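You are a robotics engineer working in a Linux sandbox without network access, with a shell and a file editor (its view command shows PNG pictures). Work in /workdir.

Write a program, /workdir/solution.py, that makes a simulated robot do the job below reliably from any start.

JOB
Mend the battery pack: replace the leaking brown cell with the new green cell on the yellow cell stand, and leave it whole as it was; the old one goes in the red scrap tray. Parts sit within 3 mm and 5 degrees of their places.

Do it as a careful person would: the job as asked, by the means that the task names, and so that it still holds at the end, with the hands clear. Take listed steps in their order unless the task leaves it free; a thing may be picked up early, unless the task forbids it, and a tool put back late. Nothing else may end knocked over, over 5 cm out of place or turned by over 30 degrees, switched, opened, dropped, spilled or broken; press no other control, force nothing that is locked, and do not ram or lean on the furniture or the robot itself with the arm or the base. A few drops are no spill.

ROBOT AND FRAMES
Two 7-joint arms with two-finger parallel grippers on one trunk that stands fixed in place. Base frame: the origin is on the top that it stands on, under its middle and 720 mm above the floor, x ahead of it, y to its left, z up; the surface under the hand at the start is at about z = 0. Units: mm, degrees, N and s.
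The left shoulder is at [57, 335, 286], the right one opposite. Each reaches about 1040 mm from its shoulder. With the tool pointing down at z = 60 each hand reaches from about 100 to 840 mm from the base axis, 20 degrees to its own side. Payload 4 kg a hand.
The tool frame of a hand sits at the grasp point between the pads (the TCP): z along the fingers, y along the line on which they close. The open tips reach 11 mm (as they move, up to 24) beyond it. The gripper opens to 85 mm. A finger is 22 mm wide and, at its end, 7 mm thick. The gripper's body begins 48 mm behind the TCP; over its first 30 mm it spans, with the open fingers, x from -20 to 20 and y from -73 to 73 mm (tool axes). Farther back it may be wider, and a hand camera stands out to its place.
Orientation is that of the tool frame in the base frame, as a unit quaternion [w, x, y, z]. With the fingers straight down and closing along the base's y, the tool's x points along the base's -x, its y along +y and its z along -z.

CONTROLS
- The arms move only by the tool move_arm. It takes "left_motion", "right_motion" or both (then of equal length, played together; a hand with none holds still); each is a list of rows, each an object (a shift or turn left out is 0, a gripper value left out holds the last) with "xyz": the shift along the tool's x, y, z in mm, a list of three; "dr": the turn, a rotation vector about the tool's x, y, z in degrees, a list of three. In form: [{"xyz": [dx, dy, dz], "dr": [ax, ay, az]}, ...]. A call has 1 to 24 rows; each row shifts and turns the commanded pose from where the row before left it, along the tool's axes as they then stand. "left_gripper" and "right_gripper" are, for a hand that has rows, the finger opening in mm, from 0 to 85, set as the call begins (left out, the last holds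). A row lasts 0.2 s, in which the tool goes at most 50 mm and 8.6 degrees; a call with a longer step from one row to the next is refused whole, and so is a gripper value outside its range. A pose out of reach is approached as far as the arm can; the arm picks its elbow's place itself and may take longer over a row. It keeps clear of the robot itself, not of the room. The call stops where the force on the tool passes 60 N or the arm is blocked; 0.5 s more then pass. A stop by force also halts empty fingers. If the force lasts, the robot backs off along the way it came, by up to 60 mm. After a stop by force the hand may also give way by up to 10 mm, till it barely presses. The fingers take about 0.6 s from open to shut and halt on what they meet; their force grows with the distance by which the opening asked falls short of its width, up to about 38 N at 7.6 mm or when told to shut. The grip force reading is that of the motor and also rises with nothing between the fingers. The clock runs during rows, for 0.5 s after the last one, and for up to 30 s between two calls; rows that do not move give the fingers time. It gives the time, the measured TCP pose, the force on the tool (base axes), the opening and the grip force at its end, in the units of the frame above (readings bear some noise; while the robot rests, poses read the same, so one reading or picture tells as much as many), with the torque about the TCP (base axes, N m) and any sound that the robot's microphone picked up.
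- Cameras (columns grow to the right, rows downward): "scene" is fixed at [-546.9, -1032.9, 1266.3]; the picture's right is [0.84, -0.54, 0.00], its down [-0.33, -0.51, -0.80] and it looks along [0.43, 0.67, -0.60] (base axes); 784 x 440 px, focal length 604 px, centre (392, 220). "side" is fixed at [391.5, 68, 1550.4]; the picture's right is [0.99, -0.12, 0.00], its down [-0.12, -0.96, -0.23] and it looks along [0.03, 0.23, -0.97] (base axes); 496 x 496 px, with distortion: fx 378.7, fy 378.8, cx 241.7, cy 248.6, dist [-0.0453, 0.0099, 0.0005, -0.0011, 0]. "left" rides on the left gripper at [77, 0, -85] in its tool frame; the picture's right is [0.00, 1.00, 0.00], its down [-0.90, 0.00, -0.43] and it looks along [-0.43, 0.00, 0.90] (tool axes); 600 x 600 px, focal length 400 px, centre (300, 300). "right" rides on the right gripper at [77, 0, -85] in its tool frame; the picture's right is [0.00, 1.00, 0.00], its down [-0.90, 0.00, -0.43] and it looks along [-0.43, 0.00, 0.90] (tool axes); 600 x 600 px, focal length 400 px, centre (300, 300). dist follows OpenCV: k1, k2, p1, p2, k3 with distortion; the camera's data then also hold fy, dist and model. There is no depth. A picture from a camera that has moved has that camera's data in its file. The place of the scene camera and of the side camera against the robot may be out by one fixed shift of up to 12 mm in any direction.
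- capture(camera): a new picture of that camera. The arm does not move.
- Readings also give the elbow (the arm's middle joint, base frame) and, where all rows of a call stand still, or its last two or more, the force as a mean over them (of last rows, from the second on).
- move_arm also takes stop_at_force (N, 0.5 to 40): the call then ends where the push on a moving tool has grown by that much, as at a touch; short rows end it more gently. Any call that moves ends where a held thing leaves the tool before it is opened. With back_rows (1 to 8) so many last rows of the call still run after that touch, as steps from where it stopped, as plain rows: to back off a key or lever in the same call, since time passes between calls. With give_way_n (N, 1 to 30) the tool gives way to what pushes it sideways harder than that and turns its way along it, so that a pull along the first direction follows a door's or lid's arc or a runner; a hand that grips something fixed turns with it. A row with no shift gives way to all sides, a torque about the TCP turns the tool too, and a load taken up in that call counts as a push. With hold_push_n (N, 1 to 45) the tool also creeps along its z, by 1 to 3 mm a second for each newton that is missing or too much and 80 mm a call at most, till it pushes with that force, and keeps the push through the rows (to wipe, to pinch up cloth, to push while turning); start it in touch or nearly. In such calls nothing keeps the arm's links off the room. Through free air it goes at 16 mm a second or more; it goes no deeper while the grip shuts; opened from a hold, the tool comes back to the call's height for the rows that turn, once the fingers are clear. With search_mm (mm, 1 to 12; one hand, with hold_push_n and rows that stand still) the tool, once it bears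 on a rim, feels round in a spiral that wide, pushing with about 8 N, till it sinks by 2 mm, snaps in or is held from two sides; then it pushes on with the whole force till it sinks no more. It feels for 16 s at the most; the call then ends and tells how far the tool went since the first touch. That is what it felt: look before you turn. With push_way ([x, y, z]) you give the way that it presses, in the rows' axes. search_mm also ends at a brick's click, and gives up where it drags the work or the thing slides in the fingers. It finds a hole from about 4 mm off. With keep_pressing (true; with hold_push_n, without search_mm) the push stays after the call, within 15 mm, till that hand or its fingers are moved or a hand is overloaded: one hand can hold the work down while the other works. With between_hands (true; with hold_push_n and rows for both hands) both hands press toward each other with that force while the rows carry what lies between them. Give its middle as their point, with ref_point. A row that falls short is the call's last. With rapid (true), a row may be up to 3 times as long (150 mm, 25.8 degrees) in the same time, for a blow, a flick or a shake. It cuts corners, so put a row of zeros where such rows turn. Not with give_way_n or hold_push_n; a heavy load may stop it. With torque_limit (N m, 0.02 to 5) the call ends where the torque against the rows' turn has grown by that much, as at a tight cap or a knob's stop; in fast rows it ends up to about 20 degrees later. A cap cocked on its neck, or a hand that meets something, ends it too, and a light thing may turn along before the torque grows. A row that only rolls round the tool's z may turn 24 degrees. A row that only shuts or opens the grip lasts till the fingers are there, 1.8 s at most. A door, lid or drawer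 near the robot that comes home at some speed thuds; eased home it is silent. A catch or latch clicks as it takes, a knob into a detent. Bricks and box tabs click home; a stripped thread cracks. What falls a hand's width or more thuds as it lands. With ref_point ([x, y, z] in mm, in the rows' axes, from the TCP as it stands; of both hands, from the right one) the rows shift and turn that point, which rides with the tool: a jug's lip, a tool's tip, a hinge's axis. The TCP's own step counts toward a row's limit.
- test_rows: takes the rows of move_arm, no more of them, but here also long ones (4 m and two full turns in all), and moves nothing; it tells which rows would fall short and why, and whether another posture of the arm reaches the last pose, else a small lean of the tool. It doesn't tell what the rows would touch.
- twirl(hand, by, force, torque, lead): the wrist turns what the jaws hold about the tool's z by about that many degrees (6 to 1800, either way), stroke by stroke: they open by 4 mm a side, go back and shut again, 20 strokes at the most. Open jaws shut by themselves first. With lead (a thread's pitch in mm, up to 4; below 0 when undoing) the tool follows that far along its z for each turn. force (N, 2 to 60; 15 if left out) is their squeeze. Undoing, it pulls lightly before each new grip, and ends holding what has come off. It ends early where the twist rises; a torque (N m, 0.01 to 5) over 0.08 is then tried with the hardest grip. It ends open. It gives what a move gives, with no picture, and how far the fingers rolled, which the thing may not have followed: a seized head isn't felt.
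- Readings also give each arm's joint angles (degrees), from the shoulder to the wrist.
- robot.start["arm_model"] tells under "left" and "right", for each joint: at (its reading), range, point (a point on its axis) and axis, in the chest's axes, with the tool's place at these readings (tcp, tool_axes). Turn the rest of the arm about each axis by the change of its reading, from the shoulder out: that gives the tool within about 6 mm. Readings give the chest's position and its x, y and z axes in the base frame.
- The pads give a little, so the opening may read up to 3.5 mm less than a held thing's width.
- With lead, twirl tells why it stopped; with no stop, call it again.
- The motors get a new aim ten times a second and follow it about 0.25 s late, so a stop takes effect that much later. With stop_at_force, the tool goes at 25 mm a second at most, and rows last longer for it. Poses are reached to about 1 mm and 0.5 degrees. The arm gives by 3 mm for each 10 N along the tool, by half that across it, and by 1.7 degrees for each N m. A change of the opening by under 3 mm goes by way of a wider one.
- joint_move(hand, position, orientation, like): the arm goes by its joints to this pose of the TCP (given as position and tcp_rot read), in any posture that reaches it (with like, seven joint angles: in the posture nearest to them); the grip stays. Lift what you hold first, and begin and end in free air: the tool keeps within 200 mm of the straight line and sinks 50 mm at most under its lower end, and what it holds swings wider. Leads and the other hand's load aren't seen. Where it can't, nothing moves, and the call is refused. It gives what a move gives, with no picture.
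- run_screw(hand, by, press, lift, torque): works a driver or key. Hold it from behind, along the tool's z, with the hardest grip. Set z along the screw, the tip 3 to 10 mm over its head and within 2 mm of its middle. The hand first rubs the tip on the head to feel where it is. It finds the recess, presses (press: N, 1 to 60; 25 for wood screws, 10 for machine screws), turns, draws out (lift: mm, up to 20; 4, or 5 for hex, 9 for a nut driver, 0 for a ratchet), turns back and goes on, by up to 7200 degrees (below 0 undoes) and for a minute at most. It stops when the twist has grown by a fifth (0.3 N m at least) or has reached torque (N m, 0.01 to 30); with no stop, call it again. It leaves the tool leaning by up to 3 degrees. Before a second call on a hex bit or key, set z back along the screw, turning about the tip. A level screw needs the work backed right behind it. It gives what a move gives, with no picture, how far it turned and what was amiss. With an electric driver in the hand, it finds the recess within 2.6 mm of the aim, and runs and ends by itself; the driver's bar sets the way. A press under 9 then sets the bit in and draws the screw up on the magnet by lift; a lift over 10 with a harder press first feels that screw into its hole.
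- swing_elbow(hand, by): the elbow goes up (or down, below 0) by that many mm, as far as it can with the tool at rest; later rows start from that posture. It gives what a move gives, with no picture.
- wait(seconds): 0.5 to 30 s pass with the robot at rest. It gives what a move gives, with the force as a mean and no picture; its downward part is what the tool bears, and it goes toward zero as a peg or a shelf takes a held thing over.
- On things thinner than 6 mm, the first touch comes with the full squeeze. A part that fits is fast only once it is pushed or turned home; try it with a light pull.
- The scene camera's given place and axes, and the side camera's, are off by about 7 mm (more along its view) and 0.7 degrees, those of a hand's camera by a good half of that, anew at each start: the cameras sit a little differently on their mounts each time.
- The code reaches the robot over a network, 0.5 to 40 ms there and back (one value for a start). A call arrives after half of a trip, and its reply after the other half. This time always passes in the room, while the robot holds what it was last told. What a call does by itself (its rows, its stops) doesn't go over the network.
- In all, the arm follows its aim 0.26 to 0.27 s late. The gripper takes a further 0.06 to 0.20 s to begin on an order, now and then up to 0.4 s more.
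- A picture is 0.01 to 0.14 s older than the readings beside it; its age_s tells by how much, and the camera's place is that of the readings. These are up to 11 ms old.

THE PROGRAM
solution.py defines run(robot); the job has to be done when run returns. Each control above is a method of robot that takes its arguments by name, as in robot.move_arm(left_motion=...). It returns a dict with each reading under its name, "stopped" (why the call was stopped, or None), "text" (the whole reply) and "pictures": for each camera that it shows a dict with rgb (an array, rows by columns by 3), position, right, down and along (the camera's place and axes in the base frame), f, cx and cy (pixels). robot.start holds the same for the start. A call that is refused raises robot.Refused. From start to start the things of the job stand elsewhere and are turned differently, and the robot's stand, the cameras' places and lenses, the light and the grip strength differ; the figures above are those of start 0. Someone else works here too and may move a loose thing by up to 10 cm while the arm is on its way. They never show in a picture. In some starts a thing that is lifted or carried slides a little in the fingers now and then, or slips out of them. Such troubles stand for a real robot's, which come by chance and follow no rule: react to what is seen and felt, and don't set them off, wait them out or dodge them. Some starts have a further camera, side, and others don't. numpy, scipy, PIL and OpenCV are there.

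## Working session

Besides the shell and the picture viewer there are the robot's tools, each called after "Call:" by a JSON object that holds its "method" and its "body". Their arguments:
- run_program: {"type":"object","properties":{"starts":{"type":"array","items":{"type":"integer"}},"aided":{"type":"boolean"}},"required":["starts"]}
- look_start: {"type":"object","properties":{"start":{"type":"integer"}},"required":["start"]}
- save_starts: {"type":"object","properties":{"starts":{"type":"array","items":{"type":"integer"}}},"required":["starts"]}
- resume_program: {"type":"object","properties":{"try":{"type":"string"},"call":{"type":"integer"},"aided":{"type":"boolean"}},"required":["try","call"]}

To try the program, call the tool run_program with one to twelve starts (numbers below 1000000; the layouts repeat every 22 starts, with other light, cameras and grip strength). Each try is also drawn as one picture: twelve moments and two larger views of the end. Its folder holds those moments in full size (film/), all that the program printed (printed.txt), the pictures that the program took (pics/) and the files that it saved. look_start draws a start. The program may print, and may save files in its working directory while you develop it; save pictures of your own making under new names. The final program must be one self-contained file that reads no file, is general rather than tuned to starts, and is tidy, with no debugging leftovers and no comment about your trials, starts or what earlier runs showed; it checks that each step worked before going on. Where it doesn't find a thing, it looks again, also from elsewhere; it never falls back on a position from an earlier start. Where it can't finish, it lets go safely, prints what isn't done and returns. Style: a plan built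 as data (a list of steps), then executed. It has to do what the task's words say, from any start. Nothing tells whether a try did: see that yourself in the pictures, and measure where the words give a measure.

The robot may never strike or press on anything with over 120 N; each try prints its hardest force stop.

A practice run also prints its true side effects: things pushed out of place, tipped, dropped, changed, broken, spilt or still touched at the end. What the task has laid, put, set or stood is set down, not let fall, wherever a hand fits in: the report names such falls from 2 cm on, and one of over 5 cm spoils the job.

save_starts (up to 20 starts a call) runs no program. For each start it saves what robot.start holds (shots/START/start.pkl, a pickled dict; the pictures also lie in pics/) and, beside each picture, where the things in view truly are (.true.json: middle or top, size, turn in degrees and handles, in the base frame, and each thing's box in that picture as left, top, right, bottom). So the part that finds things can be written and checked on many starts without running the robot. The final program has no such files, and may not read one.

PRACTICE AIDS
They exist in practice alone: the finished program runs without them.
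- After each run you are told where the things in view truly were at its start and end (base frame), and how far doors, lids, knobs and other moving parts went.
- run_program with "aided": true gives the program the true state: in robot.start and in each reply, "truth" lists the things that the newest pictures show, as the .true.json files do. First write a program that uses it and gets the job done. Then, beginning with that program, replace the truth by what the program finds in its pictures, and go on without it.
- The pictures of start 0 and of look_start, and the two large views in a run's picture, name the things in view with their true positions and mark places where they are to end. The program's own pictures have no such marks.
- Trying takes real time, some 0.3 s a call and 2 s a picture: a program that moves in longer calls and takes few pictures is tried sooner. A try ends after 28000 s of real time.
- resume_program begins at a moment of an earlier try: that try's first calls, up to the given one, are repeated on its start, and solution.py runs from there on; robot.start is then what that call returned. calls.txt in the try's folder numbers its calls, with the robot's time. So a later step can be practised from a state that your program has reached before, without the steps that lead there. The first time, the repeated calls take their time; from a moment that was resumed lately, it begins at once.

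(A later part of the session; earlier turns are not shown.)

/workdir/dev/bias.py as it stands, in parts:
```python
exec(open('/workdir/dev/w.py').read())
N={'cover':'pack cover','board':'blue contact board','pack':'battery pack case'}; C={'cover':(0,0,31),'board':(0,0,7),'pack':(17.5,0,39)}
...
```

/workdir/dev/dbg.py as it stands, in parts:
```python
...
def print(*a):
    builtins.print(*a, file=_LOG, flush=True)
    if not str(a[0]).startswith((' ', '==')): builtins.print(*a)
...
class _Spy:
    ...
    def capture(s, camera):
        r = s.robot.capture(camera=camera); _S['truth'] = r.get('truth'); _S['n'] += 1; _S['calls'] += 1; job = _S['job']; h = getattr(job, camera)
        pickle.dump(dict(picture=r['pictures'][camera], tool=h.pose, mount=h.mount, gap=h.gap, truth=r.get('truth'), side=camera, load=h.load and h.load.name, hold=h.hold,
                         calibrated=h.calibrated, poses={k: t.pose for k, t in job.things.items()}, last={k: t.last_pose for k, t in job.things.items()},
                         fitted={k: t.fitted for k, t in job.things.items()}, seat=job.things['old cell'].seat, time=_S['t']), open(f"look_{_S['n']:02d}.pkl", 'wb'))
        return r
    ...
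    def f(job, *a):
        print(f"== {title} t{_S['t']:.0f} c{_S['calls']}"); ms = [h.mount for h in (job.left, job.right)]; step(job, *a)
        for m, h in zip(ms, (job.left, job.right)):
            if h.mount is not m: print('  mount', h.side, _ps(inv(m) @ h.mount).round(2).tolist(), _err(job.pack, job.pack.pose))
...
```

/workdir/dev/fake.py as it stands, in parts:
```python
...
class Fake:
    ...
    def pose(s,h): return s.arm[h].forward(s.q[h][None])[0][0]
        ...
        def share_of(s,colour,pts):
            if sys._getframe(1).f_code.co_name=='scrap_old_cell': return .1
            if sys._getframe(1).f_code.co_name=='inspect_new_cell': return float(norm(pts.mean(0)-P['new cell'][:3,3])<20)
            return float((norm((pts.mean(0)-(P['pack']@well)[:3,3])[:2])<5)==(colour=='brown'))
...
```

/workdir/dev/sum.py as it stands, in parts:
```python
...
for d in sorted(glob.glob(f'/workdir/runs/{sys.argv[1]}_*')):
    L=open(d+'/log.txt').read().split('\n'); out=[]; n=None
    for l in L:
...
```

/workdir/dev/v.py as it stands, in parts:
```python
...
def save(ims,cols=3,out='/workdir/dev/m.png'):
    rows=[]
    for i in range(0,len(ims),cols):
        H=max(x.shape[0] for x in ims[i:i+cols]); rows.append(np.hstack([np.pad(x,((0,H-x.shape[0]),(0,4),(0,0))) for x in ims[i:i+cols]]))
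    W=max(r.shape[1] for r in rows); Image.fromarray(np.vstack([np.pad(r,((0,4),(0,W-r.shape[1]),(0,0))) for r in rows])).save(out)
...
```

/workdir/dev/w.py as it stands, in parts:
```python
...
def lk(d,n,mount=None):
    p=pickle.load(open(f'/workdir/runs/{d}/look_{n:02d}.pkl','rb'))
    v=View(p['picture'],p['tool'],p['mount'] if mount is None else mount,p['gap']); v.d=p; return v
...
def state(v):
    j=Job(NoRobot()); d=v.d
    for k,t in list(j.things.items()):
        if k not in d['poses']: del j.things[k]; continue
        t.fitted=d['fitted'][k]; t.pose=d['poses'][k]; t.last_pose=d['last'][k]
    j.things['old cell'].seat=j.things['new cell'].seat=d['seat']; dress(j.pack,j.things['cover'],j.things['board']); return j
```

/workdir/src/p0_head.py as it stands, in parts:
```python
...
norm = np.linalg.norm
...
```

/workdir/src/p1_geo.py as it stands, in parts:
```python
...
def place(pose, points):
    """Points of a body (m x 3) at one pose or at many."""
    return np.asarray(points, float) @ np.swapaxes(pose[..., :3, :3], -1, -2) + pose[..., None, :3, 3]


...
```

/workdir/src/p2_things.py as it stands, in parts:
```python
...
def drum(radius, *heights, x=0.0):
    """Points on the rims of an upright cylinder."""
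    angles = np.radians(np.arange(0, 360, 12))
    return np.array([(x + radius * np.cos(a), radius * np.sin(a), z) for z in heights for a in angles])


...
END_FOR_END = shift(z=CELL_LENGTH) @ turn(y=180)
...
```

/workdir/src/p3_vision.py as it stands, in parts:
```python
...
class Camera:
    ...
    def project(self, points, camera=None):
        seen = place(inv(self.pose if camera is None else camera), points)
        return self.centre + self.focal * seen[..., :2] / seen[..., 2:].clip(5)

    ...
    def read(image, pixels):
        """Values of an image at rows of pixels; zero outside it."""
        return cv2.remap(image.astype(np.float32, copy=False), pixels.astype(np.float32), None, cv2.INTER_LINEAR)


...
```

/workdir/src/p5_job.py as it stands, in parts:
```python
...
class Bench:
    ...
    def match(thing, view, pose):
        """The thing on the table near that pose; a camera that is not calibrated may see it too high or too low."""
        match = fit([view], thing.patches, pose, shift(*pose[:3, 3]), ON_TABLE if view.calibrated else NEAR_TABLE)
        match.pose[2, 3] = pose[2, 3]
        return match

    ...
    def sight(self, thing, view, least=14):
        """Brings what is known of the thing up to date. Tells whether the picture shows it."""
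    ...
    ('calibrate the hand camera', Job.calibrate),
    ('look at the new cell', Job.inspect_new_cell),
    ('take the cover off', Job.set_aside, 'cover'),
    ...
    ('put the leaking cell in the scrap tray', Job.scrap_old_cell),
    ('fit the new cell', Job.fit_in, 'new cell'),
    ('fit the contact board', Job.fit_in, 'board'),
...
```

```bash
cd /workdir; cat dev/v.py; cat dev/fake.py; cat dev/x3.py dev/x4.py
```

```text
import pickle,json,glob,sys,time
exec(''.join(open(f'/workdir/src/{f}').read() for f in ('p0_head.py','p1_geo.py','p2_things.py','p3_vision.py')))
from PIL import Image
np.set_printoptions(precision=2,suppress=True,linewidth=200)
def qpose(p,q):
    T=shift(*p); T[:3,:3]=Rotation.from_quat([q[1],q[2],q[3],q[0]]).as_matrix(); return T
from scipy.optimize import least_squares
NOM=shift(77,0,-85); NOM[:3,:3]=Rotation.from_matrix(np.array([[0,1,0],[-.9025,0,-.4308],[-.4308,0,.9025]]).T).as_matrix()
def load(f,mount=np.eye(4),hand='right'):
    p=pickle.load(open(f'/workdir/runs/{f}.pkl','rb')); s=p['state']
    v=View(p,qpose(s[hand+'_position'],s[hand+'_tcp_rot']),NOM@mount,s[hand+'_finger_gap']); v.truth=p.get('truth'); v.given=v.tool@NOM; return v
def overlay(v,patches=None,pose=None,sc=2,reach=3,crop=True,gain=1.3):
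    im=cv2.resize((v.rgb*gain).clip(0,255).astype(np.uint8),None,fx=sc,fy=sc,interpolation=cv2.INTER_CUBIC)
    cs=cv2.findContours(cv2.resize(v.free.astype(np.uint8),None,fx=sc,fy=sc),cv2.RETR_LIST,cv2.CHAIN_APPROX_NONE)[0]; cv2.drawContours(im,cs,-1,(0,255,255),1)
    if patches is None: return im
    E=v.edges(patches,pose,reach); P=v.project(place(pose,E[:,:3]))
    for p,e in zip(P,E):
        m=((p-e[5:7])*e[3:5]).sum()
        c=(255,0,0) if e[7]==0 else (0,255,0) if abs(m)<1 else (255,255,0)
        cv2.circle(im,tuple((((p+.5)*sc-.5)*16).astype(int)),12,c,-1,cv2.LINE_AA,4)
    if crop and len(P):
        lo=((P.min(0)-15)*sc).clip(0).astype(int);hi=((P.max(0)+15)*sc).astype(int); im=im[lo[1]:hi[1],lo[0]:hi[0]]
    return im
def save(ims,cols=3,out='/workdir/dev/m.png'):
    rows=[]
    for i in range(0,len(ims),cols):
        H=max(x.shape[0] for x in ims[i:i+cols]); rows.append(np.hstack([np.pad(x,((0,H-x.shape[0]),(0,4),(0,0))) for x in ims[i:i+cols]]))
    W=max(r.shape[1] for r in rows); Image.fromarray(np.vstack([np.pad(r,((0,4),(0,W-r.shape[1]),(0,0))) for r in rows])).save(out)
PAL=dict(purple=(200,0,200),red=(255,0,0),brown=(150,80,0),yellow=(255,255,0),green=(0,255,0),blue=(0,0,255),table=(120,110,80),paper=(220,220,220),dark=(50,50,70))
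def classes(v):
    im=np.zeros(v.rgb.shape,np.uint8)
    for k in ['dark','table','paper','purple','red','brown','yellow','green','blue']: im[v.maps[k]>.5]=PAL[k]
    im[~v.free]//=2; im[~v.free]+=np.array([0,40,40],np.uint8); return im
def ps(T): return np.r_[T[:3,3],turn_of(T)]
ON=np.array([20,20,0,0,0,20.])
import os
os.environ['OMP_NUM_THREADS']='1'; os.environ['OPENBLAS_NUM_THREADS']='1'
import pickle,json,glob,sys,time
exec(''.join(open(f'/workdir/src/{f}').read() for f in sorted(os.listdir('/workdir/src')) if f.endswith('.py')))
np.set_printoptions(precision=0,suppress=True,linewidth=200)
FLIP=int(os.environ.get('FLIP',0))
def layout(i):
    T={}
    for f in glob.glob(f'/workdir/shots/{i}/pics/*.true.json'):
        for t in json.load(open(f))['things']: T[t['name']]=t
    c=lambda n:(T[n].get('centre') or T[n]['top'])[:2]
    P={'pack':flat(*c('pack cover'),T['battery pack case']['yaw']),'tray':flat(*c('red scrap tray'),T['red scrap tray']['yaw'])}
    P['stand']=flat(*c('yellow cell stand'),T['yellow cell stand']['yaw']) if 'yellow cell stand' in T else flat(180,-125,0)
    P['leaflet']=flat(*c('leaflet'),T['leaflet']['yaw']+90)@shift(x=-95.5)@turn(y=28.8)
    g=T['green cell']; P['new cell']=flat(*c('green cell'),{2:-63,12:162}.get(i,0)+FLIP)@(LYING if g['tilt']>45 else np.eye(4))
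    return P
class Fake:
    class Refused(Exception): pass
    def __init__(s,i):
        s.start=pickle.load(open(f'/workdir/shots/{i}/start.pkl','rb')); s.arm={h:Arm(s.start,h) for h in('left','right')}
        s.q={h:np.array(s.start[h+'_joint angles']) for h in s.arm}; s.gap=dict(left=85,right=85); s.t=0; s.calls=0; s.pics=0; s.want=None; s.hops=0; s.top=0; s.job=None
    def pose(s,h): return s.arm[h].forward(s.q[h][None])[0][0]
    def reply(s,stopped=None):
        r=dict(stopped=stopped,text='heard: pop snap',time=s.t); s.calls+=1
        for h in s.arm:
            T=s.pose(h); x,y,z,w=Rotation.from_matrix(T[:3,:3]).as_quat()
            r.update({h+'_position':T[:3,3],h+'_tcp_rot':[w,x,y,z],h+'_joint angles':s.q[h],h+'_finger_gap':s.gap[h],h+'_ft_force':[0,0,0]})
        return r
    def joint_move(s,hand,position,orientation,like):
        if s.job and getattr(s.job,hand).load:
            H=getattr(s.job,hand); s.top=max(s.top,place(s.arm[hand].forward(np.linspace(s.q[hand],like,8))[0]@H.hold,H.load.points(1e3))[...,2].min(1).max())
        s.t+=.7+np.abs(np.array(like)-s.q[hand]).max()/20; s.q[hand]=np.array(like); s.hops+=1; return s.reply()
    def move_arm(s,**k):
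        h='left' if 'left_motion' in k else 'right'; T=s.pose(h)
        if h+'_gripper' in k: s.gap[h]=k[h+'_gripper'] or s.want or 0
        for r in k[h+'_motion']:
            T=T@shift(*r['xyz'])@turn(*r.get('dr',(0,0,0))); s.q[h]=s.arm[h].follow(s.q[h][None],T[None])[0][0]; s.t+=.2
        s.t+=.5
        if s.arm[h].room(s.q[h])<0: print('LIMIT',h,s.q[h])
        return s.reply()
def harness(i,verbose=False,upto=None,change=None):
    R=Fake(i); P=layout(i); log=[]
    if change: change(P)
    job=R.job=Job(R); well=WELLS[int(os.environ.get('WELL',3))]
    class FV(Camera):
        def __init__(s,*a):
            super().__init__(*a); s.calibrated=True
            s.maps={'table':~s.paint([place(p,job.things[n].points(30)) for n,p in P.items()]+[drum(55,0,286,x=60)+(0,y,0) for y in(-330,330)]+[lattice((-200,-900,0),(900,-372,0),50)])}
        def share_of(s,colour,pts):
            if sys._getframe(1).f_code.co_name=='scrap_old_cell': return .1
            if sys._getframe(1).f_code.co_name=='inspect_new_cell': return float(norm(pts.mean(0)-P['new cell'][:3,3])<20)
            return float((norm((pts.mean(0)-(P['pack']@well)[:3,3])[:2])<5)==(colour=='brown'))
    def look(s): R.pics+=1; return FV(s.picture,s.pose,s.mount,s.gap)
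    Hand.look=look
    Bench.search=lambda s,thing,view,least:Match(P[thing.name].copy(),np.eye(4),1,100)
    globals()['fit']=lambda views,patches,pose,*a,**k:Match(pose,np.eye(4),1,100)
    def feel(s,goal,step=2,force=3.5):
        fn=sys._getframe(1).f_code.co_name
        up=8 if (fn=='put' and step<2) or (fn=='pull_cover' and force==5) or force==10 else 6 if fn=='lower_into_seat' else 0
        s.line(above(goal,up),step); return up>0
    Hand.feel=feel; Hand.weight=lambda s:5*(sys._getframe(1).f_code.co_name=='secure_cover')
    if not hasattr(Hand,'_grasp'): Hand._grasp=Hand.grasp; Hand._release=Hand.release; Job._po=Job.plan_opening
    def lean(T): return round(np.degrees(np.arccos(np.clip(-T[2,2],-1,1))))
    def grasp(s,t,*a):
        R.want=t.width; Hand._grasp(s,t,*a); R.want=None; P.pop(t.name,None); log.append(f"{s.side[0]}^{t.name.split()[0]}:{lean(s.pose)}")
    def release(s):
        t=s.load; Hand._release(s); p=P[t.name]=t.last_pose; log.append(f"v{p[0,3]:.0f},{p[1,3]:.0f}l{lean(s.pose)}t{180-lean(p)}h{R.top:.0f}"); R.top=0
    def po(s):
        a,b=Job._po(s); log.append(f'hold{lean(b[1])}'); return a,b
    Hand.grasp=grasp; Hand.release=release; Job.plan_opening=po
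    globals()['print']=lambda *a:log.append('!!'+str(a[0])) if not str(a[0]).startswith(' ') else None
    import builtins; t0=time.time()
    for st in PLAN[:upto]:
        t=time.time(); tt=R.t
        if not attempt(job,*st): log.append('FAILED'); break
        if verbose: builtins.print(f'{st[0]}: cpu {time.time()-t:.1f} sim {R.t-tt:.0f}')
    builtins.print(i,f'cpu{time.time()-t0:.0f} sim{R.t:.0f} c{R.calls} p{R.pics}',' '.join(log),flush=True); return job
if __name__=='__main__':
    for i in sys.argv[1:]: harness(int(i),len(sys.argv)==2)

def run(robot):
    st = pickle.load(open('/workdir/shots/12/start.pkl', 'rb')) if False else None
    [robot.start.setdefault(k, v) for k, v in ARM.items()]; robot.start['pictures'] = {s: robot.capture(camera=s)['pictures'][s] for s in ('left', 'right')}
    job = Job(robot); h = job.right
    for k, p in POSES.items():
        if k in job.things: job.things[k].pose = None if p is None else np.array(p)
    for k in ('cover', 'board', 'old cell'):
        p = job.things[k].pose; job.set_fitted(job.things[k], False); job.things[k].pose = p
    job.things['new cell'].pose = None
    print('q', h.q, h.pose[:3, 3], h.gap)
    jm = robot.joint_move
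    for tr in range(4):
        points = place(job.pack.pose, job.pack.points(20))
        poses, costs = job.views_of(points.mean(0), 230, yaw_of(h.pose))
        _, n, goal = h.best(poses[:, None], costs, h.gap)
        stops = h.route(goal); print('route', stops)
        q0 = h.q
        for share in (1, .5, .25):
            node = stops[0]; hops = int(np.max(np.abs(node - q0) / ([40] * 6 + [120]))) + 1
            q = q0 + (node - q0) / hops * share
            pose = h.arm.forward(q[None])[0][0]
            x, y, z, w = Rotation.from_matrix(pose[:3, :3]).as_quat().tolist()
            print('hop', q, pose[:3, 3], np.min(h.clearance(np.linspace(q0, q, 10), h.gap, True), 1), h.arm.room(q))
            try:
                h.call(robot.joint_move, hand='right', position=pose[:3, 3].tolist(), orientation=[w, x, y, z], like=q.tolist()); print('ok', h.q); return
            except Trouble as t: print(t)

from numpy import array
ARM={'arm_model': {'left': {'at': [18.86, 31.02, 62.99, 82.4, -27.54, 83.15, -136.07], 'range': [[-175.0, 175.0], [-126.0, 126.0], [-175.0, 175.0], [2.0, 145.0], [-175.0, 175.0], [-117.0, 117.0], [-175.0, 175.0]], 'point': [[60.0, 330.0, -128.3], [61.7, 335.1, 0.0], [166.4, 306.1, 180.3], [272.7, 266.7, 357.7], [425.4, 406.0, 330.0], [501.2, 478.8, 317.5], [501.4, 478.8, 150.0]], 'axis': [[0.0, 0.0, -1.0], [0.3233, 0.9463, 0.0], [0.4877, -0.1666, 0.857], [-0.5757, 0.6766, 0.4592], [0.715, 0.689, -0.1186], [-0.6938, 0.7201, 0.0], [0.0005, 0.0005, -1.0]], 'slides': [False, False, False, False, False, False, False], 'tcp': [501.5, 478.9, 8.0], 'tool_axes': [[-1.0, 0.0, -0.0005], [0.0, 1.0, 0.0005], [0.0005, 0.0005, -1.0]]}, 'right': {'at': [37.6, 17.64, -6.56, 89.23, 2.06, 73.32, 135.58], 'range': [[-175.0, 175.0], [-126.0, 126.0], [-175.0, 175.0], [2.0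, 145.0], [-175.0, 175.0], [-117.0, 117.0], [-175.0, 175.0]], 'point': [[60.0, -330.0, -128.3], [63.3, -334.3, 0.0], [117.7, -300.4, 200.5], [163.8, -256.9, 401.2], [301.9, -112.5, 341.4], [374.2, -41.4, 310.8], [373.9, -41.4, 143.4]], 'axis': [[0.0, 0.0, 1.0], [-0.6101, 0.7923, 0.0], [-0.2402, -0.1849, -0.953], [-0.6924, 0.7207, 0.0346], [-0.6836, -0.6705, 0.2883], [-0.7002, 0.7139, 0.0001], [0.001, 0.0008, 1.0]], 'slides': [False, False, False, False, False, False, False], 'tcp': [373.7, -41.5, 1.3], 'tool_axes': [[-1.0, -0.0004, 0.001], [-0.0004, 1.0, -0.0008], [-0.001, -0.0008, -1.0]]}}, 'chest position': [0.0, 0.1, 285.8], 'chest axes': [[1.0, 0.0004, 0.0], [-0.0004, 1.0, 0.0], [0.0, 0.0, 1.0]]}
POSES={'leaflet': [[0.8762740190233169, 0.00863371613216049, 0.48173571855372443, 232.02823862328017], [-0.007565783120214722, 0.9999627287783028, -0.004159324467819568, 129.75857966795], [-0.48175367410171527, 0.0, 0.8763066800438635, 0.0], [0.0, 0.0, 0.0, 1.0]], 'pack': [[0.29001561887465915, 0.9570219123973853, 0.0, 145.28183630305244], [-0.9570219123973855, 0.29001561887465904, 0.0, 126.91620113110932], [0.0, 0.0, 0.9999999999999999, -1.4210854715202004e-14], [0.0, 0.0, 0.0, 1.0]], 'tray': [[0.0030908969132590366, -0.9999952231667267, 0.0, 59.122649989642404], [0.9999952231667267, 0.003090896913259036, 0.0, -170.6763038402217], [0.0, 0.0, 1.0, 0.0], [0.0, 0.0, 0.0, 1.0]], 'stand': [[0.3627246042535544, -0.931896379147973, 0.0, 158.15676323293758], [0.9318963791479731, 0.3627246042535543, 0.0, -112.35565970601776], [0.0, 0.0, 1.0, 2.220446049250313e-16], [0.0, 0.0, 0.0, 1.0]], 'cover': [[1.0, 0.0, 0.0, 330.0], [0.0, 1.0, 0.0, -200.0], [0.0, 0.0, 1.0, 0.0], [0.0, 0.0, 0.0, 1.0]], 'board': [[0.5000000000000002, 0.8660254037844385, 0.0, 30.0], [-0.8660254037844385, 0.5000000000000002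, 0.0, 150.0], [0.0, 0.0, 1.0, 0.0], [0.0, 0.0, 0.0, 1.0]], 'old cell': [[1.3817859370205507e-16, -0.7827779933389195, 0.6223010631071544, 27.340059497192193], [1.7381163027494915e-16, 0.6223010631071544, 0.7827779933389194, -212.03378836056964], [-0.9999999999999999, 0.0, 2.2204460492503128e-16, 8.999999999999964], [0.0, 0.0, 0.0, 1.0]], 'new cell': [[-4.063356339386788e-16, -0.4927936100902508, -0.8701462278572597, 207.52838533904483], [2.3012178590952857e-16, -0.8701462278572597, 0.4927936100902508, -240.87444180404322], [-1.0, 0.0, 4.66973964754502e-16, 8.999999999999984], [0.0, 0.0, 0.0, 1.0]]}
```

```bash
cd /workdir; cat > solution.py <<'E'
def run(robot):
    s = robot.start
    for h in ('left', 'right'): print(h, s[h + '_position'], s[h + '_tcp_rot'], s[h + '_ft_force'])
    for c in ('scene', 'left'):
        r = robot.capture(camera=c)
        print(c, [(t['name'], t.get('centre'), t.get('yaw'), t.get('tilt')) for t in r['truth'] if 'pack' in t['name']])
E
```

```text
(no output)
```

Call:
{"method": "resume_program", "body": {"try": "025_start60", "call": 48, "aided": true}}

```text
start 60: the program ran to its end; ended at 93 s after 2 calls; force stops 0; side effects: bp cover is still touched; picture: runs/026_start60/film.png
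truly, at the start (base frame, mm): battery pack case middle [101.0, 159.0, 39.0], turned -175.0 degrees; green cell middle [234.0, 111.0, 33.0], turned -27.0 degrees; pack cover middle [118.0, 160.0, 61.0], turned -175.0 degrees; red scrap tray top [60.0, -170.0, 3.0], turned -90.0 degrees; leaflet middle [402.0, 185.0, 133.0], turned -87.0 degrees; yellow cell stand middle [180.0, -125.0, 10.0], turned -90.0 degrees; soldering station switch middle [764.0, 669.0, 47.0], slid to 0.0 (shut 0.0, open 8.0); soldering station plug middle [774.0, 500.0, 20.0], turned 90.0 degrees; soldering station cord middle [818.0, 515.0, 38.0]; soldering station middle [788.0, 635.0, 12.0], turned 180.0 degrees; soldering heat dial middle [808.0, 667.0, 48.0], turned to 0.0 degrees (shut 0.0, open 120.0)
truly, at the end (base frame, mm): battery pack case middle [117.0, 161.0, 39.0], turned -176.0 degrees; green cell middle [234.0, 111.0, 33.0], turned -27.0 degrees; blue contact board middle [135.0, 163.0, 76.0], turned -176.0 degrees; pack cover middle [122.0, 161.0, 120.0], turned -176.0 degrees; red scrap tray top [60.0, -170.0, 3.0], turned -90.0 degrees; leaflet middle [402.0, 185.0, 133.0], turned -87.0 degrees; yellow cell stand middle [180.0, -125.0, 10.0], turned -90.0 degrees; spares drawer middle [56.0, 120.0, -164.0], slid to 0.0 (shut 0.0, open 280.0); red scrap tray middle [60.0, -170.0, 12.0], turned -90.0 degrees; blackened fuse middle [150.0, -400.0, 3.0], turned 100.0 degrees; parts washing cup middle [320.0, -560.0, 25.0], turned 90.0 degrees; glass fuse middle [100.0, -400.0, 3.0], turned 100.0 degrees
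truly, parts that move: soldering station switch slides from 0 (shut) to 8 (open) mm: 0 at the start, 0 to 0 on the way, 0 at the end; soldering heat dial turns from 0 (shut) to 120 (open) degrees: 0 at the start, 0 to 0 on the way, 0 at the end; spares drawer slides from 0 (shut) to 280 (open) mm: 0 at the start, 0 to 0 on the way, 0 at the end
left [141.0, 162.0, 153.7] [-0.205, -0.037, 0.978, -0.007] [-0.2, -0.5, -0.9]
right [357.3, -249.9, 321.8] [0.071, 0.996, -0.002, -0.061] [0.2, -0.5, 0.6]
scene [('battery pack case', [117.0, 161.0, 39.0], -176.0, 0), ('pack cover', [122.0, 161.0, 120.0], -176.0, 19)]
left [('battery pack case', [117.0, 161.0, 39.0], -176.0, 0), ('pack cover', [122.0, 161.0, 120.0], -176.0, 19)]
```

Call:
{"method": "resume_program", "body": {"try": "025_start60", "call": 43, "aided": true}}

```text
start 60: the program ran to its end; ended at 82 s after 2 calls; force stops 0; side effects: bp case is still touched; bp cover is still touched; picture: runs/027_start60/film.png
truly, at the start (base frame, mm): battery pack case middle [101.0, 159.0, 39.0], turned -175.0 degrees; green cell middle [234.0, 111.0, 33.0], turned -27.0 degrees; pack cover middle [118.0, 160.0, 61.0], turned -175.0 degrees; red scrap tray top [60.0, -170.0, 3.0], turned -90.0 degrees; leaflet middle [402.0, 185.0, 133.0], turned -87.0 degrees; yellow cell stand middle [180.0, -125.0, 10.0], turned -90.0 degrees; soldering station switch middle [764.0, 669.0, 47.0], slid to 0.0 (shut 0.0, open 8.0); soldering station plug middle [774.0, 500.0, 20.0], turned 90.0 degrees; soldering station cord middle [818.0, 515.0, 38.0]; soldering station middle [788.0, 635.0, 12.0], turned 180.0 degrees; soldering heat dial middle [808.0, 667.0, 48.0], turned to 0.0 degrees (shut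 0.0, open 120.0)
truly, at the end (base frame, mm): battery pack case middle [115.0, 162.0, 39.0], turned -176.0 degrees; green cell middle [178.0, 166.0, 36.0], turned -176.0 degrees; green cell middle [156.0, 164.0, 36.0], turned -176.0 degrees; green cell middle [133.0, 163.0, 36.0], turned -176.0 degrees; green cell middle [234.0, 111.0, 33.0], turned -27.0 degrees; green cell middle [87.0, 160.0, 36.0], turned -176.0 degrees; blue contact board middle [133.0, 163.0, 77.0], turned -176.0 degrees; pack cover middle [122.0, 161.0, 117.0], turned -176.0 degrees; leaking brown cell middle [110.0, 161.0, 36.0], turned -176.0 degrees; red scrap tray top [60.0, -170.0, 3.0], turned -90.0 degrees; spares drawer middle [56.0, 120.0, -164.0], slid to 0.0 (shut 0.0, open 280.0); leaflet middle [402.0, 185.0, 133.0], turned -87.0 degrees; yellow cell stand middle [180.0, -125.0, 10.0], turned -90.0 degrees; red scrap tray middle [60.0, -170.0, 12.0], turned -90.0 degrees
truly, parts that move: soldering station switch slides from 0 (shut) to 8 (open) mm: 0 at the start, 0 to 0 on the way, 0 at the end; soldering heat dial turns from 0 (shut) to 120 (open) degrees: 0 at the start, 0 to 0 on the way, 0 at the end; spares drawer slides from 0 (shut) to 280 (open) mm: 0 at the start, 0 to 0 on the way, 0 at the end
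left [140.4, 161.8, 151.2] [-0.199, -0.033, 0.979, -0.007] [-1.6, 0.4, -9.4]
right [21.1, 154.3, 49.5] [0.278, 0.553, 0.783, 0.061] [-1.0, -0.9, 16.2]
scene [('battery pack case', [115.0, 162.0, 39.0], -176.0, 0), ('pack cover', [122.0, 161.0, 117.0], -176.0, 20)]
left [('battery pack case', [115.0, 162.0, 39.0], -176.0, 0), ('pack cover', [122.0, 161.0, 117.0], -176.0, 20)]
```

```bash
cd /workdir; cat > dev/t.py <<'E'
exec(open('/workdir/dev/w.py').read())
import re
ims=[]
for d in sorted(glob.glob('runs/02[1-5]_*')):
    if not os.path.exists(d+'/log.txt'): continue
    L=open(d+'/log.txt').read().split('\n'); step=''; first=False
    for l in L:
        if l.startswith('== '): step=l; first=True
        m=re.match(r'  #(\d+) new cell (\d\.\d+)',l)
        if m and ('look at the new' in step or 'fit the new' in step) and first:
            first=False
            try: v=lk(d[5:],int(m[1]))
            except Exception as e: continue
            if 'poses' not in v.d: continue
            j=state(v); c=j.things['new cell']
            if c.pose is None: continue
            j.sight(c,v)
            ends=np.array([c.pose,c.pose@END_FOR_END]); s=v.pose[:3,3]-place(ends,[(0,0,65)])[:,0]; f=(s*ends[:,:3,2]).sum(1)/norm(s,axis=1)
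            e=ends[f.argmax()]
            pts=np.vstack([drum(r,65) for r in (1,2.5,4,5.5)])
            px=v.project(place(e,pts)); rgb=np.median(v.read(v.rgb,px[None])[0],0)
            body=np.median(v.read(v.rgb,v.project(place(e,[(0,0,z) for z in range(15,50,2)]))[None])[0],0)
            if abs(c.pose[2,2])<.5 or len(ims)<6 or rgb.min()/rgb.max()<.7:
                p=px.mean(0).round().astype(int); im=np.pad(v.rgb,((40,40),(40,40),(0,0)))[p[1]:p[1]+80,p[0]:p[0]+80]
                im=cv2.resize(im.clip(0,255).astype(np.uint8),None,fx=2.5,fy=2.5,interpolation=cv2.INTER_CUBIC); cv2.putText(im,f'{d[5:8]} {d[14:]} {m[1]}',(2,12),0,.4,(255,0,0)); ims.append(im)
                print(d[5:],m[1],'lying' if abs(c.pose[2,2])<.5 else 'stands',f'{f.max():.2f}',rgb,body,'green',round(float(v.share_of('green',place(e,pts))),2),'white',round(float(v.share_of('white',place(e,pts))),2))
save(ims,6)
E
python dev/t.py
```

```text
Traceback (most recent call last):
  File "/workdir/dev/t.py", line 15, in <module>
    j=state(v); c=j.things['new cell']
  File "<string>", line 21, in state
KeyError: 'fitted'
```

View /workdir/dev/m.png

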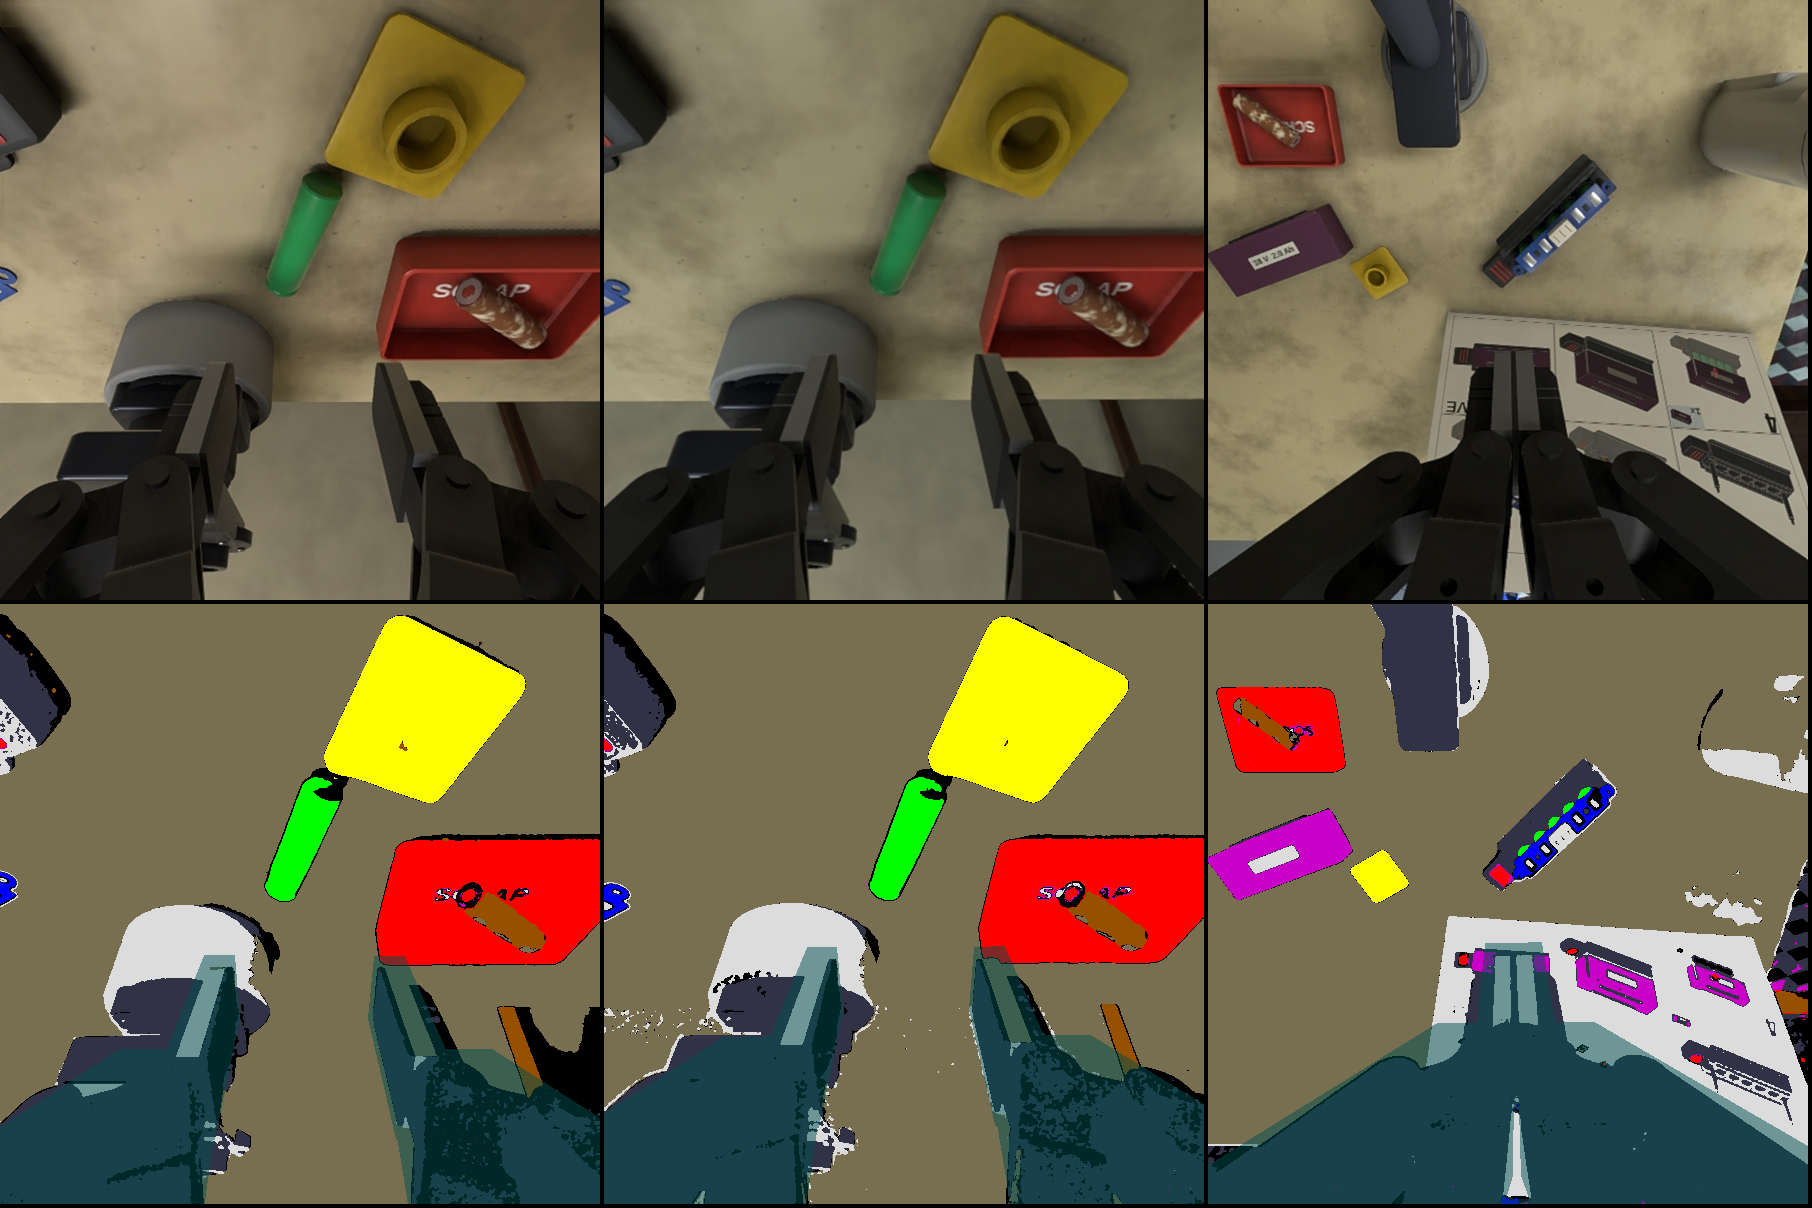

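```bash
cd /workdir; sed -i "s/if 'poses' not in v.d: continue/if 'fitted' not in v.d: continue/" dev/t.py; python dev/t.py
```

```text
022_start1 8 stands 0.99 [176.5 176.9 170.2] [178.8 178.4 174.5] green 0.0 white 1.0
022_start1 18 stands 0.99 [163.4 170.2 158.2] [157.5 159.  153.8] green 0.0 white 1.0
022_start4 8 stands 0.99 [158.5 166.3 147. ] [142.7 147.4 133.3] green 0.0 white 1.0
022_start4 18 stands 0.85 [139.  150.3 125.5] [ 58.4 158.9  84.9] green 0.0 white 1.0
022_start7 8 stands 0.99 [116.9 125.7 110.2] [100.9 110.1  93.2] green 0.0 white 1.0
022_start7 18 stands 1.00 [113.7 121.7 107.3] [97.5 99.3 89.6] green 0.0 white 1.0
023_start24 8 lying 0.55 [87.6 82.8 59. ] [125.1 170.3 135. ] green 0.0 white 0.49
023_start24 18 lying 0.55 [90.9 85.5 60.4] [131.4 178.2 141.2] green 0.0 white 0.52
023_start34 8 lying 0.52 [23.8 43.9 16.6] [ 39.9 129.3  73.1] green 0.62 white 0.0
023_start34 18 lying 0.52 [21.1 39.  14.7] [ 38.  123.4  69.7] green 0.62 white 0.0
023_start34 25 lying 0.53 [23.1 56.8 27.2] [ 45.  126.8  72.8] green 1.0 white 0.0
025_start46 8 lying 0.54 [81.4 75.2 53.4] [122.5 165.3 129.5] green 0.0 white 0.54
025_start46 18 lying 0.55 [83.4 76.4 54.1] [129.2 171.4 135.4] green 0.0 white 0.51
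025_start56 8 lying 0.53 [29.4 49.3 18.3] [ 48.3 147.3  82.4] green 0.36 white 0.0
025_start56 18 lying 0.52 [27.1 44.8 16.5] [ 44.5 136.2  76.2] green 0.4 white 0.0
025_start56 22 stands 0.99 [ 41.5 134.3  73.4] [ 41.9 134.2  73.4] green 1.0 white 0.0
025_start56 23 stands 1.00 [ 40.2 127.   69.3] [ 40.  126.   68.9] green 1.0 white 0.0
025_start56 24 stands 0.99 [ 41.4 134.4  73.2] [ 42.1 134.2  73.5] green 1.0 white 0.0
025_start56 25 stands 0.85 [ 41.8 136.4  73.4] [ 53.7 117.4  64.7] green 1.0 white 0.0
025_start56 26 stands 0.85 [ 43.8 131.   72. ] [52.6 98.2 54.2] green 1.0 white 0.0
```

View /workdir/dev/m.png

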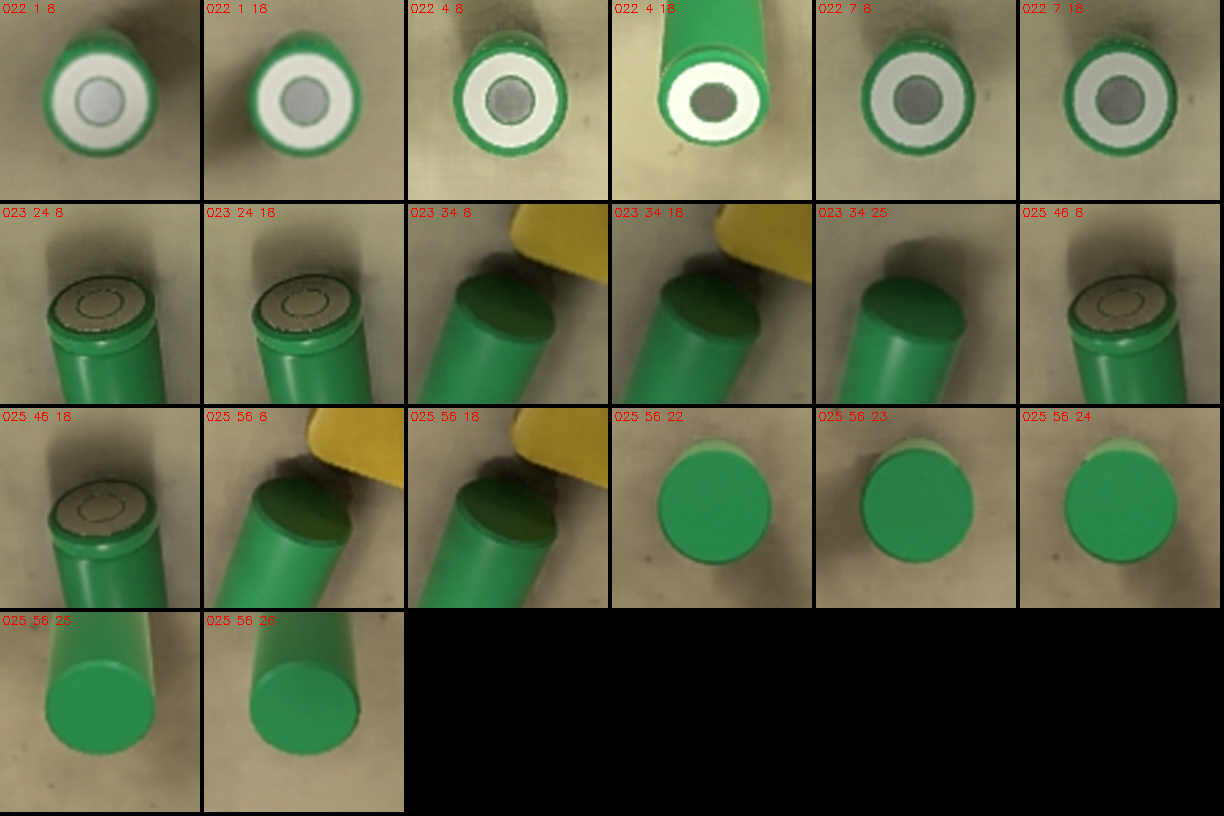

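```bash
cd /workdir; for d in runs/0{19,20,21,22,23,25}_*; do if grep -q "left the tool\|has lost" $d/log.txt 2>/dev/null; then echo "### $d"; grep -B3 -A6 "left the tool" $d/log.txt | cut -c1-330; fi; done
```

```text
### runs/023_start31
== fit the cover t258 c135
  #25 cover 0.99 n540 [ 331.5 -248.9   31. ] err [0.5 0.1 0. ] yaw -0.1/0.0 tilt 0.0/0
   grasp right cover gap 42.1 tcp [ 332.8 -248.7   55.5] lean 0 F[-0.   0.1  0.2]
   t282 c145 right [ 288.9 -248.1  251.7] F[-0.8 -0.7  0.8] gap 0.0 stopped (right hand): the held thing left the tool; the commanded pose is now the measured one heard: thud
fit the cover: the right arm has lost the cover
  #26 pack 0.93 n472 [165.9 157.8  39. ] err [-0.1 -0.2 -0. ] yaw -40.0/-40.0 tilt 0.0/0
  #26 cover NOT SEEN
  #27 cover 0.87 n180 [ 301.4 -250.3   31. ] err [ 0.4 -0.3  0. ] yaw 13.0/12.0 tilt 0.0/0
== fit the cover t297 c151
  #28 cover 0.91 n477 [ 302.3 -249.2   31. ] err [1.3 0.8 0. ] yaw 12.4/12.0 tilt 0.0/0
### runs/023_start34
  #21 new cell 0.94 n96 [ 179.2 -224.9    9. ] err [0.2 0.1 0. ] yaw 150.5/-120.0 tilt 90.0/90
  #22 new cell 0.99 n128 [ 179. -225.    9.] err [-0. -0.  0.] yaw 150.6/-120.0 tilt 90.0/90
   grasp right new cell gap 18.2 tcp [ 155.4 -211.7   27. ] lean 45 F[ 0.1  0.  -0. ]
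   t262 c136 right [ 155.9 -211.8   51. ] F[-0.2 -0.9  0.6] gap 0.3 stopped in row 8 (right hand): the held thing left the tool; the commanded pose is now the measured one
fit the new cell: the right arm has lost the new cell
fit the new cell: the right arm refuses: it found no way there; nothing moved
fit the new cell: the right arm refuses: it found no way there; nothing moved
  #23 pack 0.98 n360 [149.9 111.   39. ] err [-0.1 -0.  -0. ] yaw -73.1/-73.0 tilt 0.0/0
  #23 new cell NOT SEEN
  #24 new cell 0.75 n41 [ 180.2 -225.8    9. ] err [0.2 1.2 0. ] yaw 147.1/-123.0 tilt 90.0/90
--
  #25 new cell 0.97 n100 [ 180.1 -227.1    9. ] err [ 0.1 -0.1  0. ] yaw 147.2/-123.0 tilt 90.0/90
  #26 new cell 1.00 n128 [ 179.6 -226.8    9. ] err [-0.4  0.2  0. ] yaw 147.3/-123.0 tilt 90.0/90
   grasp right new cell gap 18.4 tcp [ 156.  -212.6   25.9] lean 45 F[-0.  -0.1 -0.3]
   t350 c164 right [ 219.  -345.5  224.4] F[1.1 0.6 1.1] gap 0.2 stopped (right hand): the held thing left the tool; the commanded pose is now the measured one heard: thud
fit the new cell: the right arm has lost the new cell
  #27 pack 0.94 n300 [150.4 110.6  39. ] err [ 0.4 -0.4 -0. ] yaw -73.1/-73.0 tilt 0.0/0
  #27 new cell NOT SEEN
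  #28 new cell NOT SEEN
  #29 new cell NOT SEEN
  #30 new cell NOT SEEN
### runs/025_start46
== fit the cover t318 c161
  #28 cover 0.65 n354 [ 390.5 -224.1   31. ] err [ 0.5 -0.1  0. ] yaw 29.9/30.0 tilt 0.0/0
   grasp right cover gap 42.0 tcp [ 390.6 -224.8   57.1] lean 0 F[ 0.  -0.1  0.1]
   t338 c171 right [ 253.6 -169.6  177. ] F[-1.1  0.4 -0.2] gap 0.0 stopped (right hand): the held thing left the tool; the commanded pose is now the measured one
fit the cover: the right arm has lost the cover
  #29 cover NOT SEEN
  #30 cover NOT SEEN
  #31 cover NOT SEEN
  #32 cover NOT SEEN
  #33 cover 0.46 n51 [ 203.3 -198.5   31. ] err [ 8.3  2.5 10. ] yaw 110.2/110.0 tilt 0.0/90
```

```bash
cd /workdir; cat > dev/t.py <<'E'
exec(open('/workdir/dev/w.py').read())
ims=[]
for d,n in [('025_start60',3),('025_start60',6),('025_start60',7),('025_start60',12),('025_start60',23),('025_start60',15)]:
    v=lk(d,n); ims.append((v.rgb*1.3).clip(0,255).astype(np.uint8)[:420])
save(ims,3)
E
python dev/t.py
```

```text
(no output)
```

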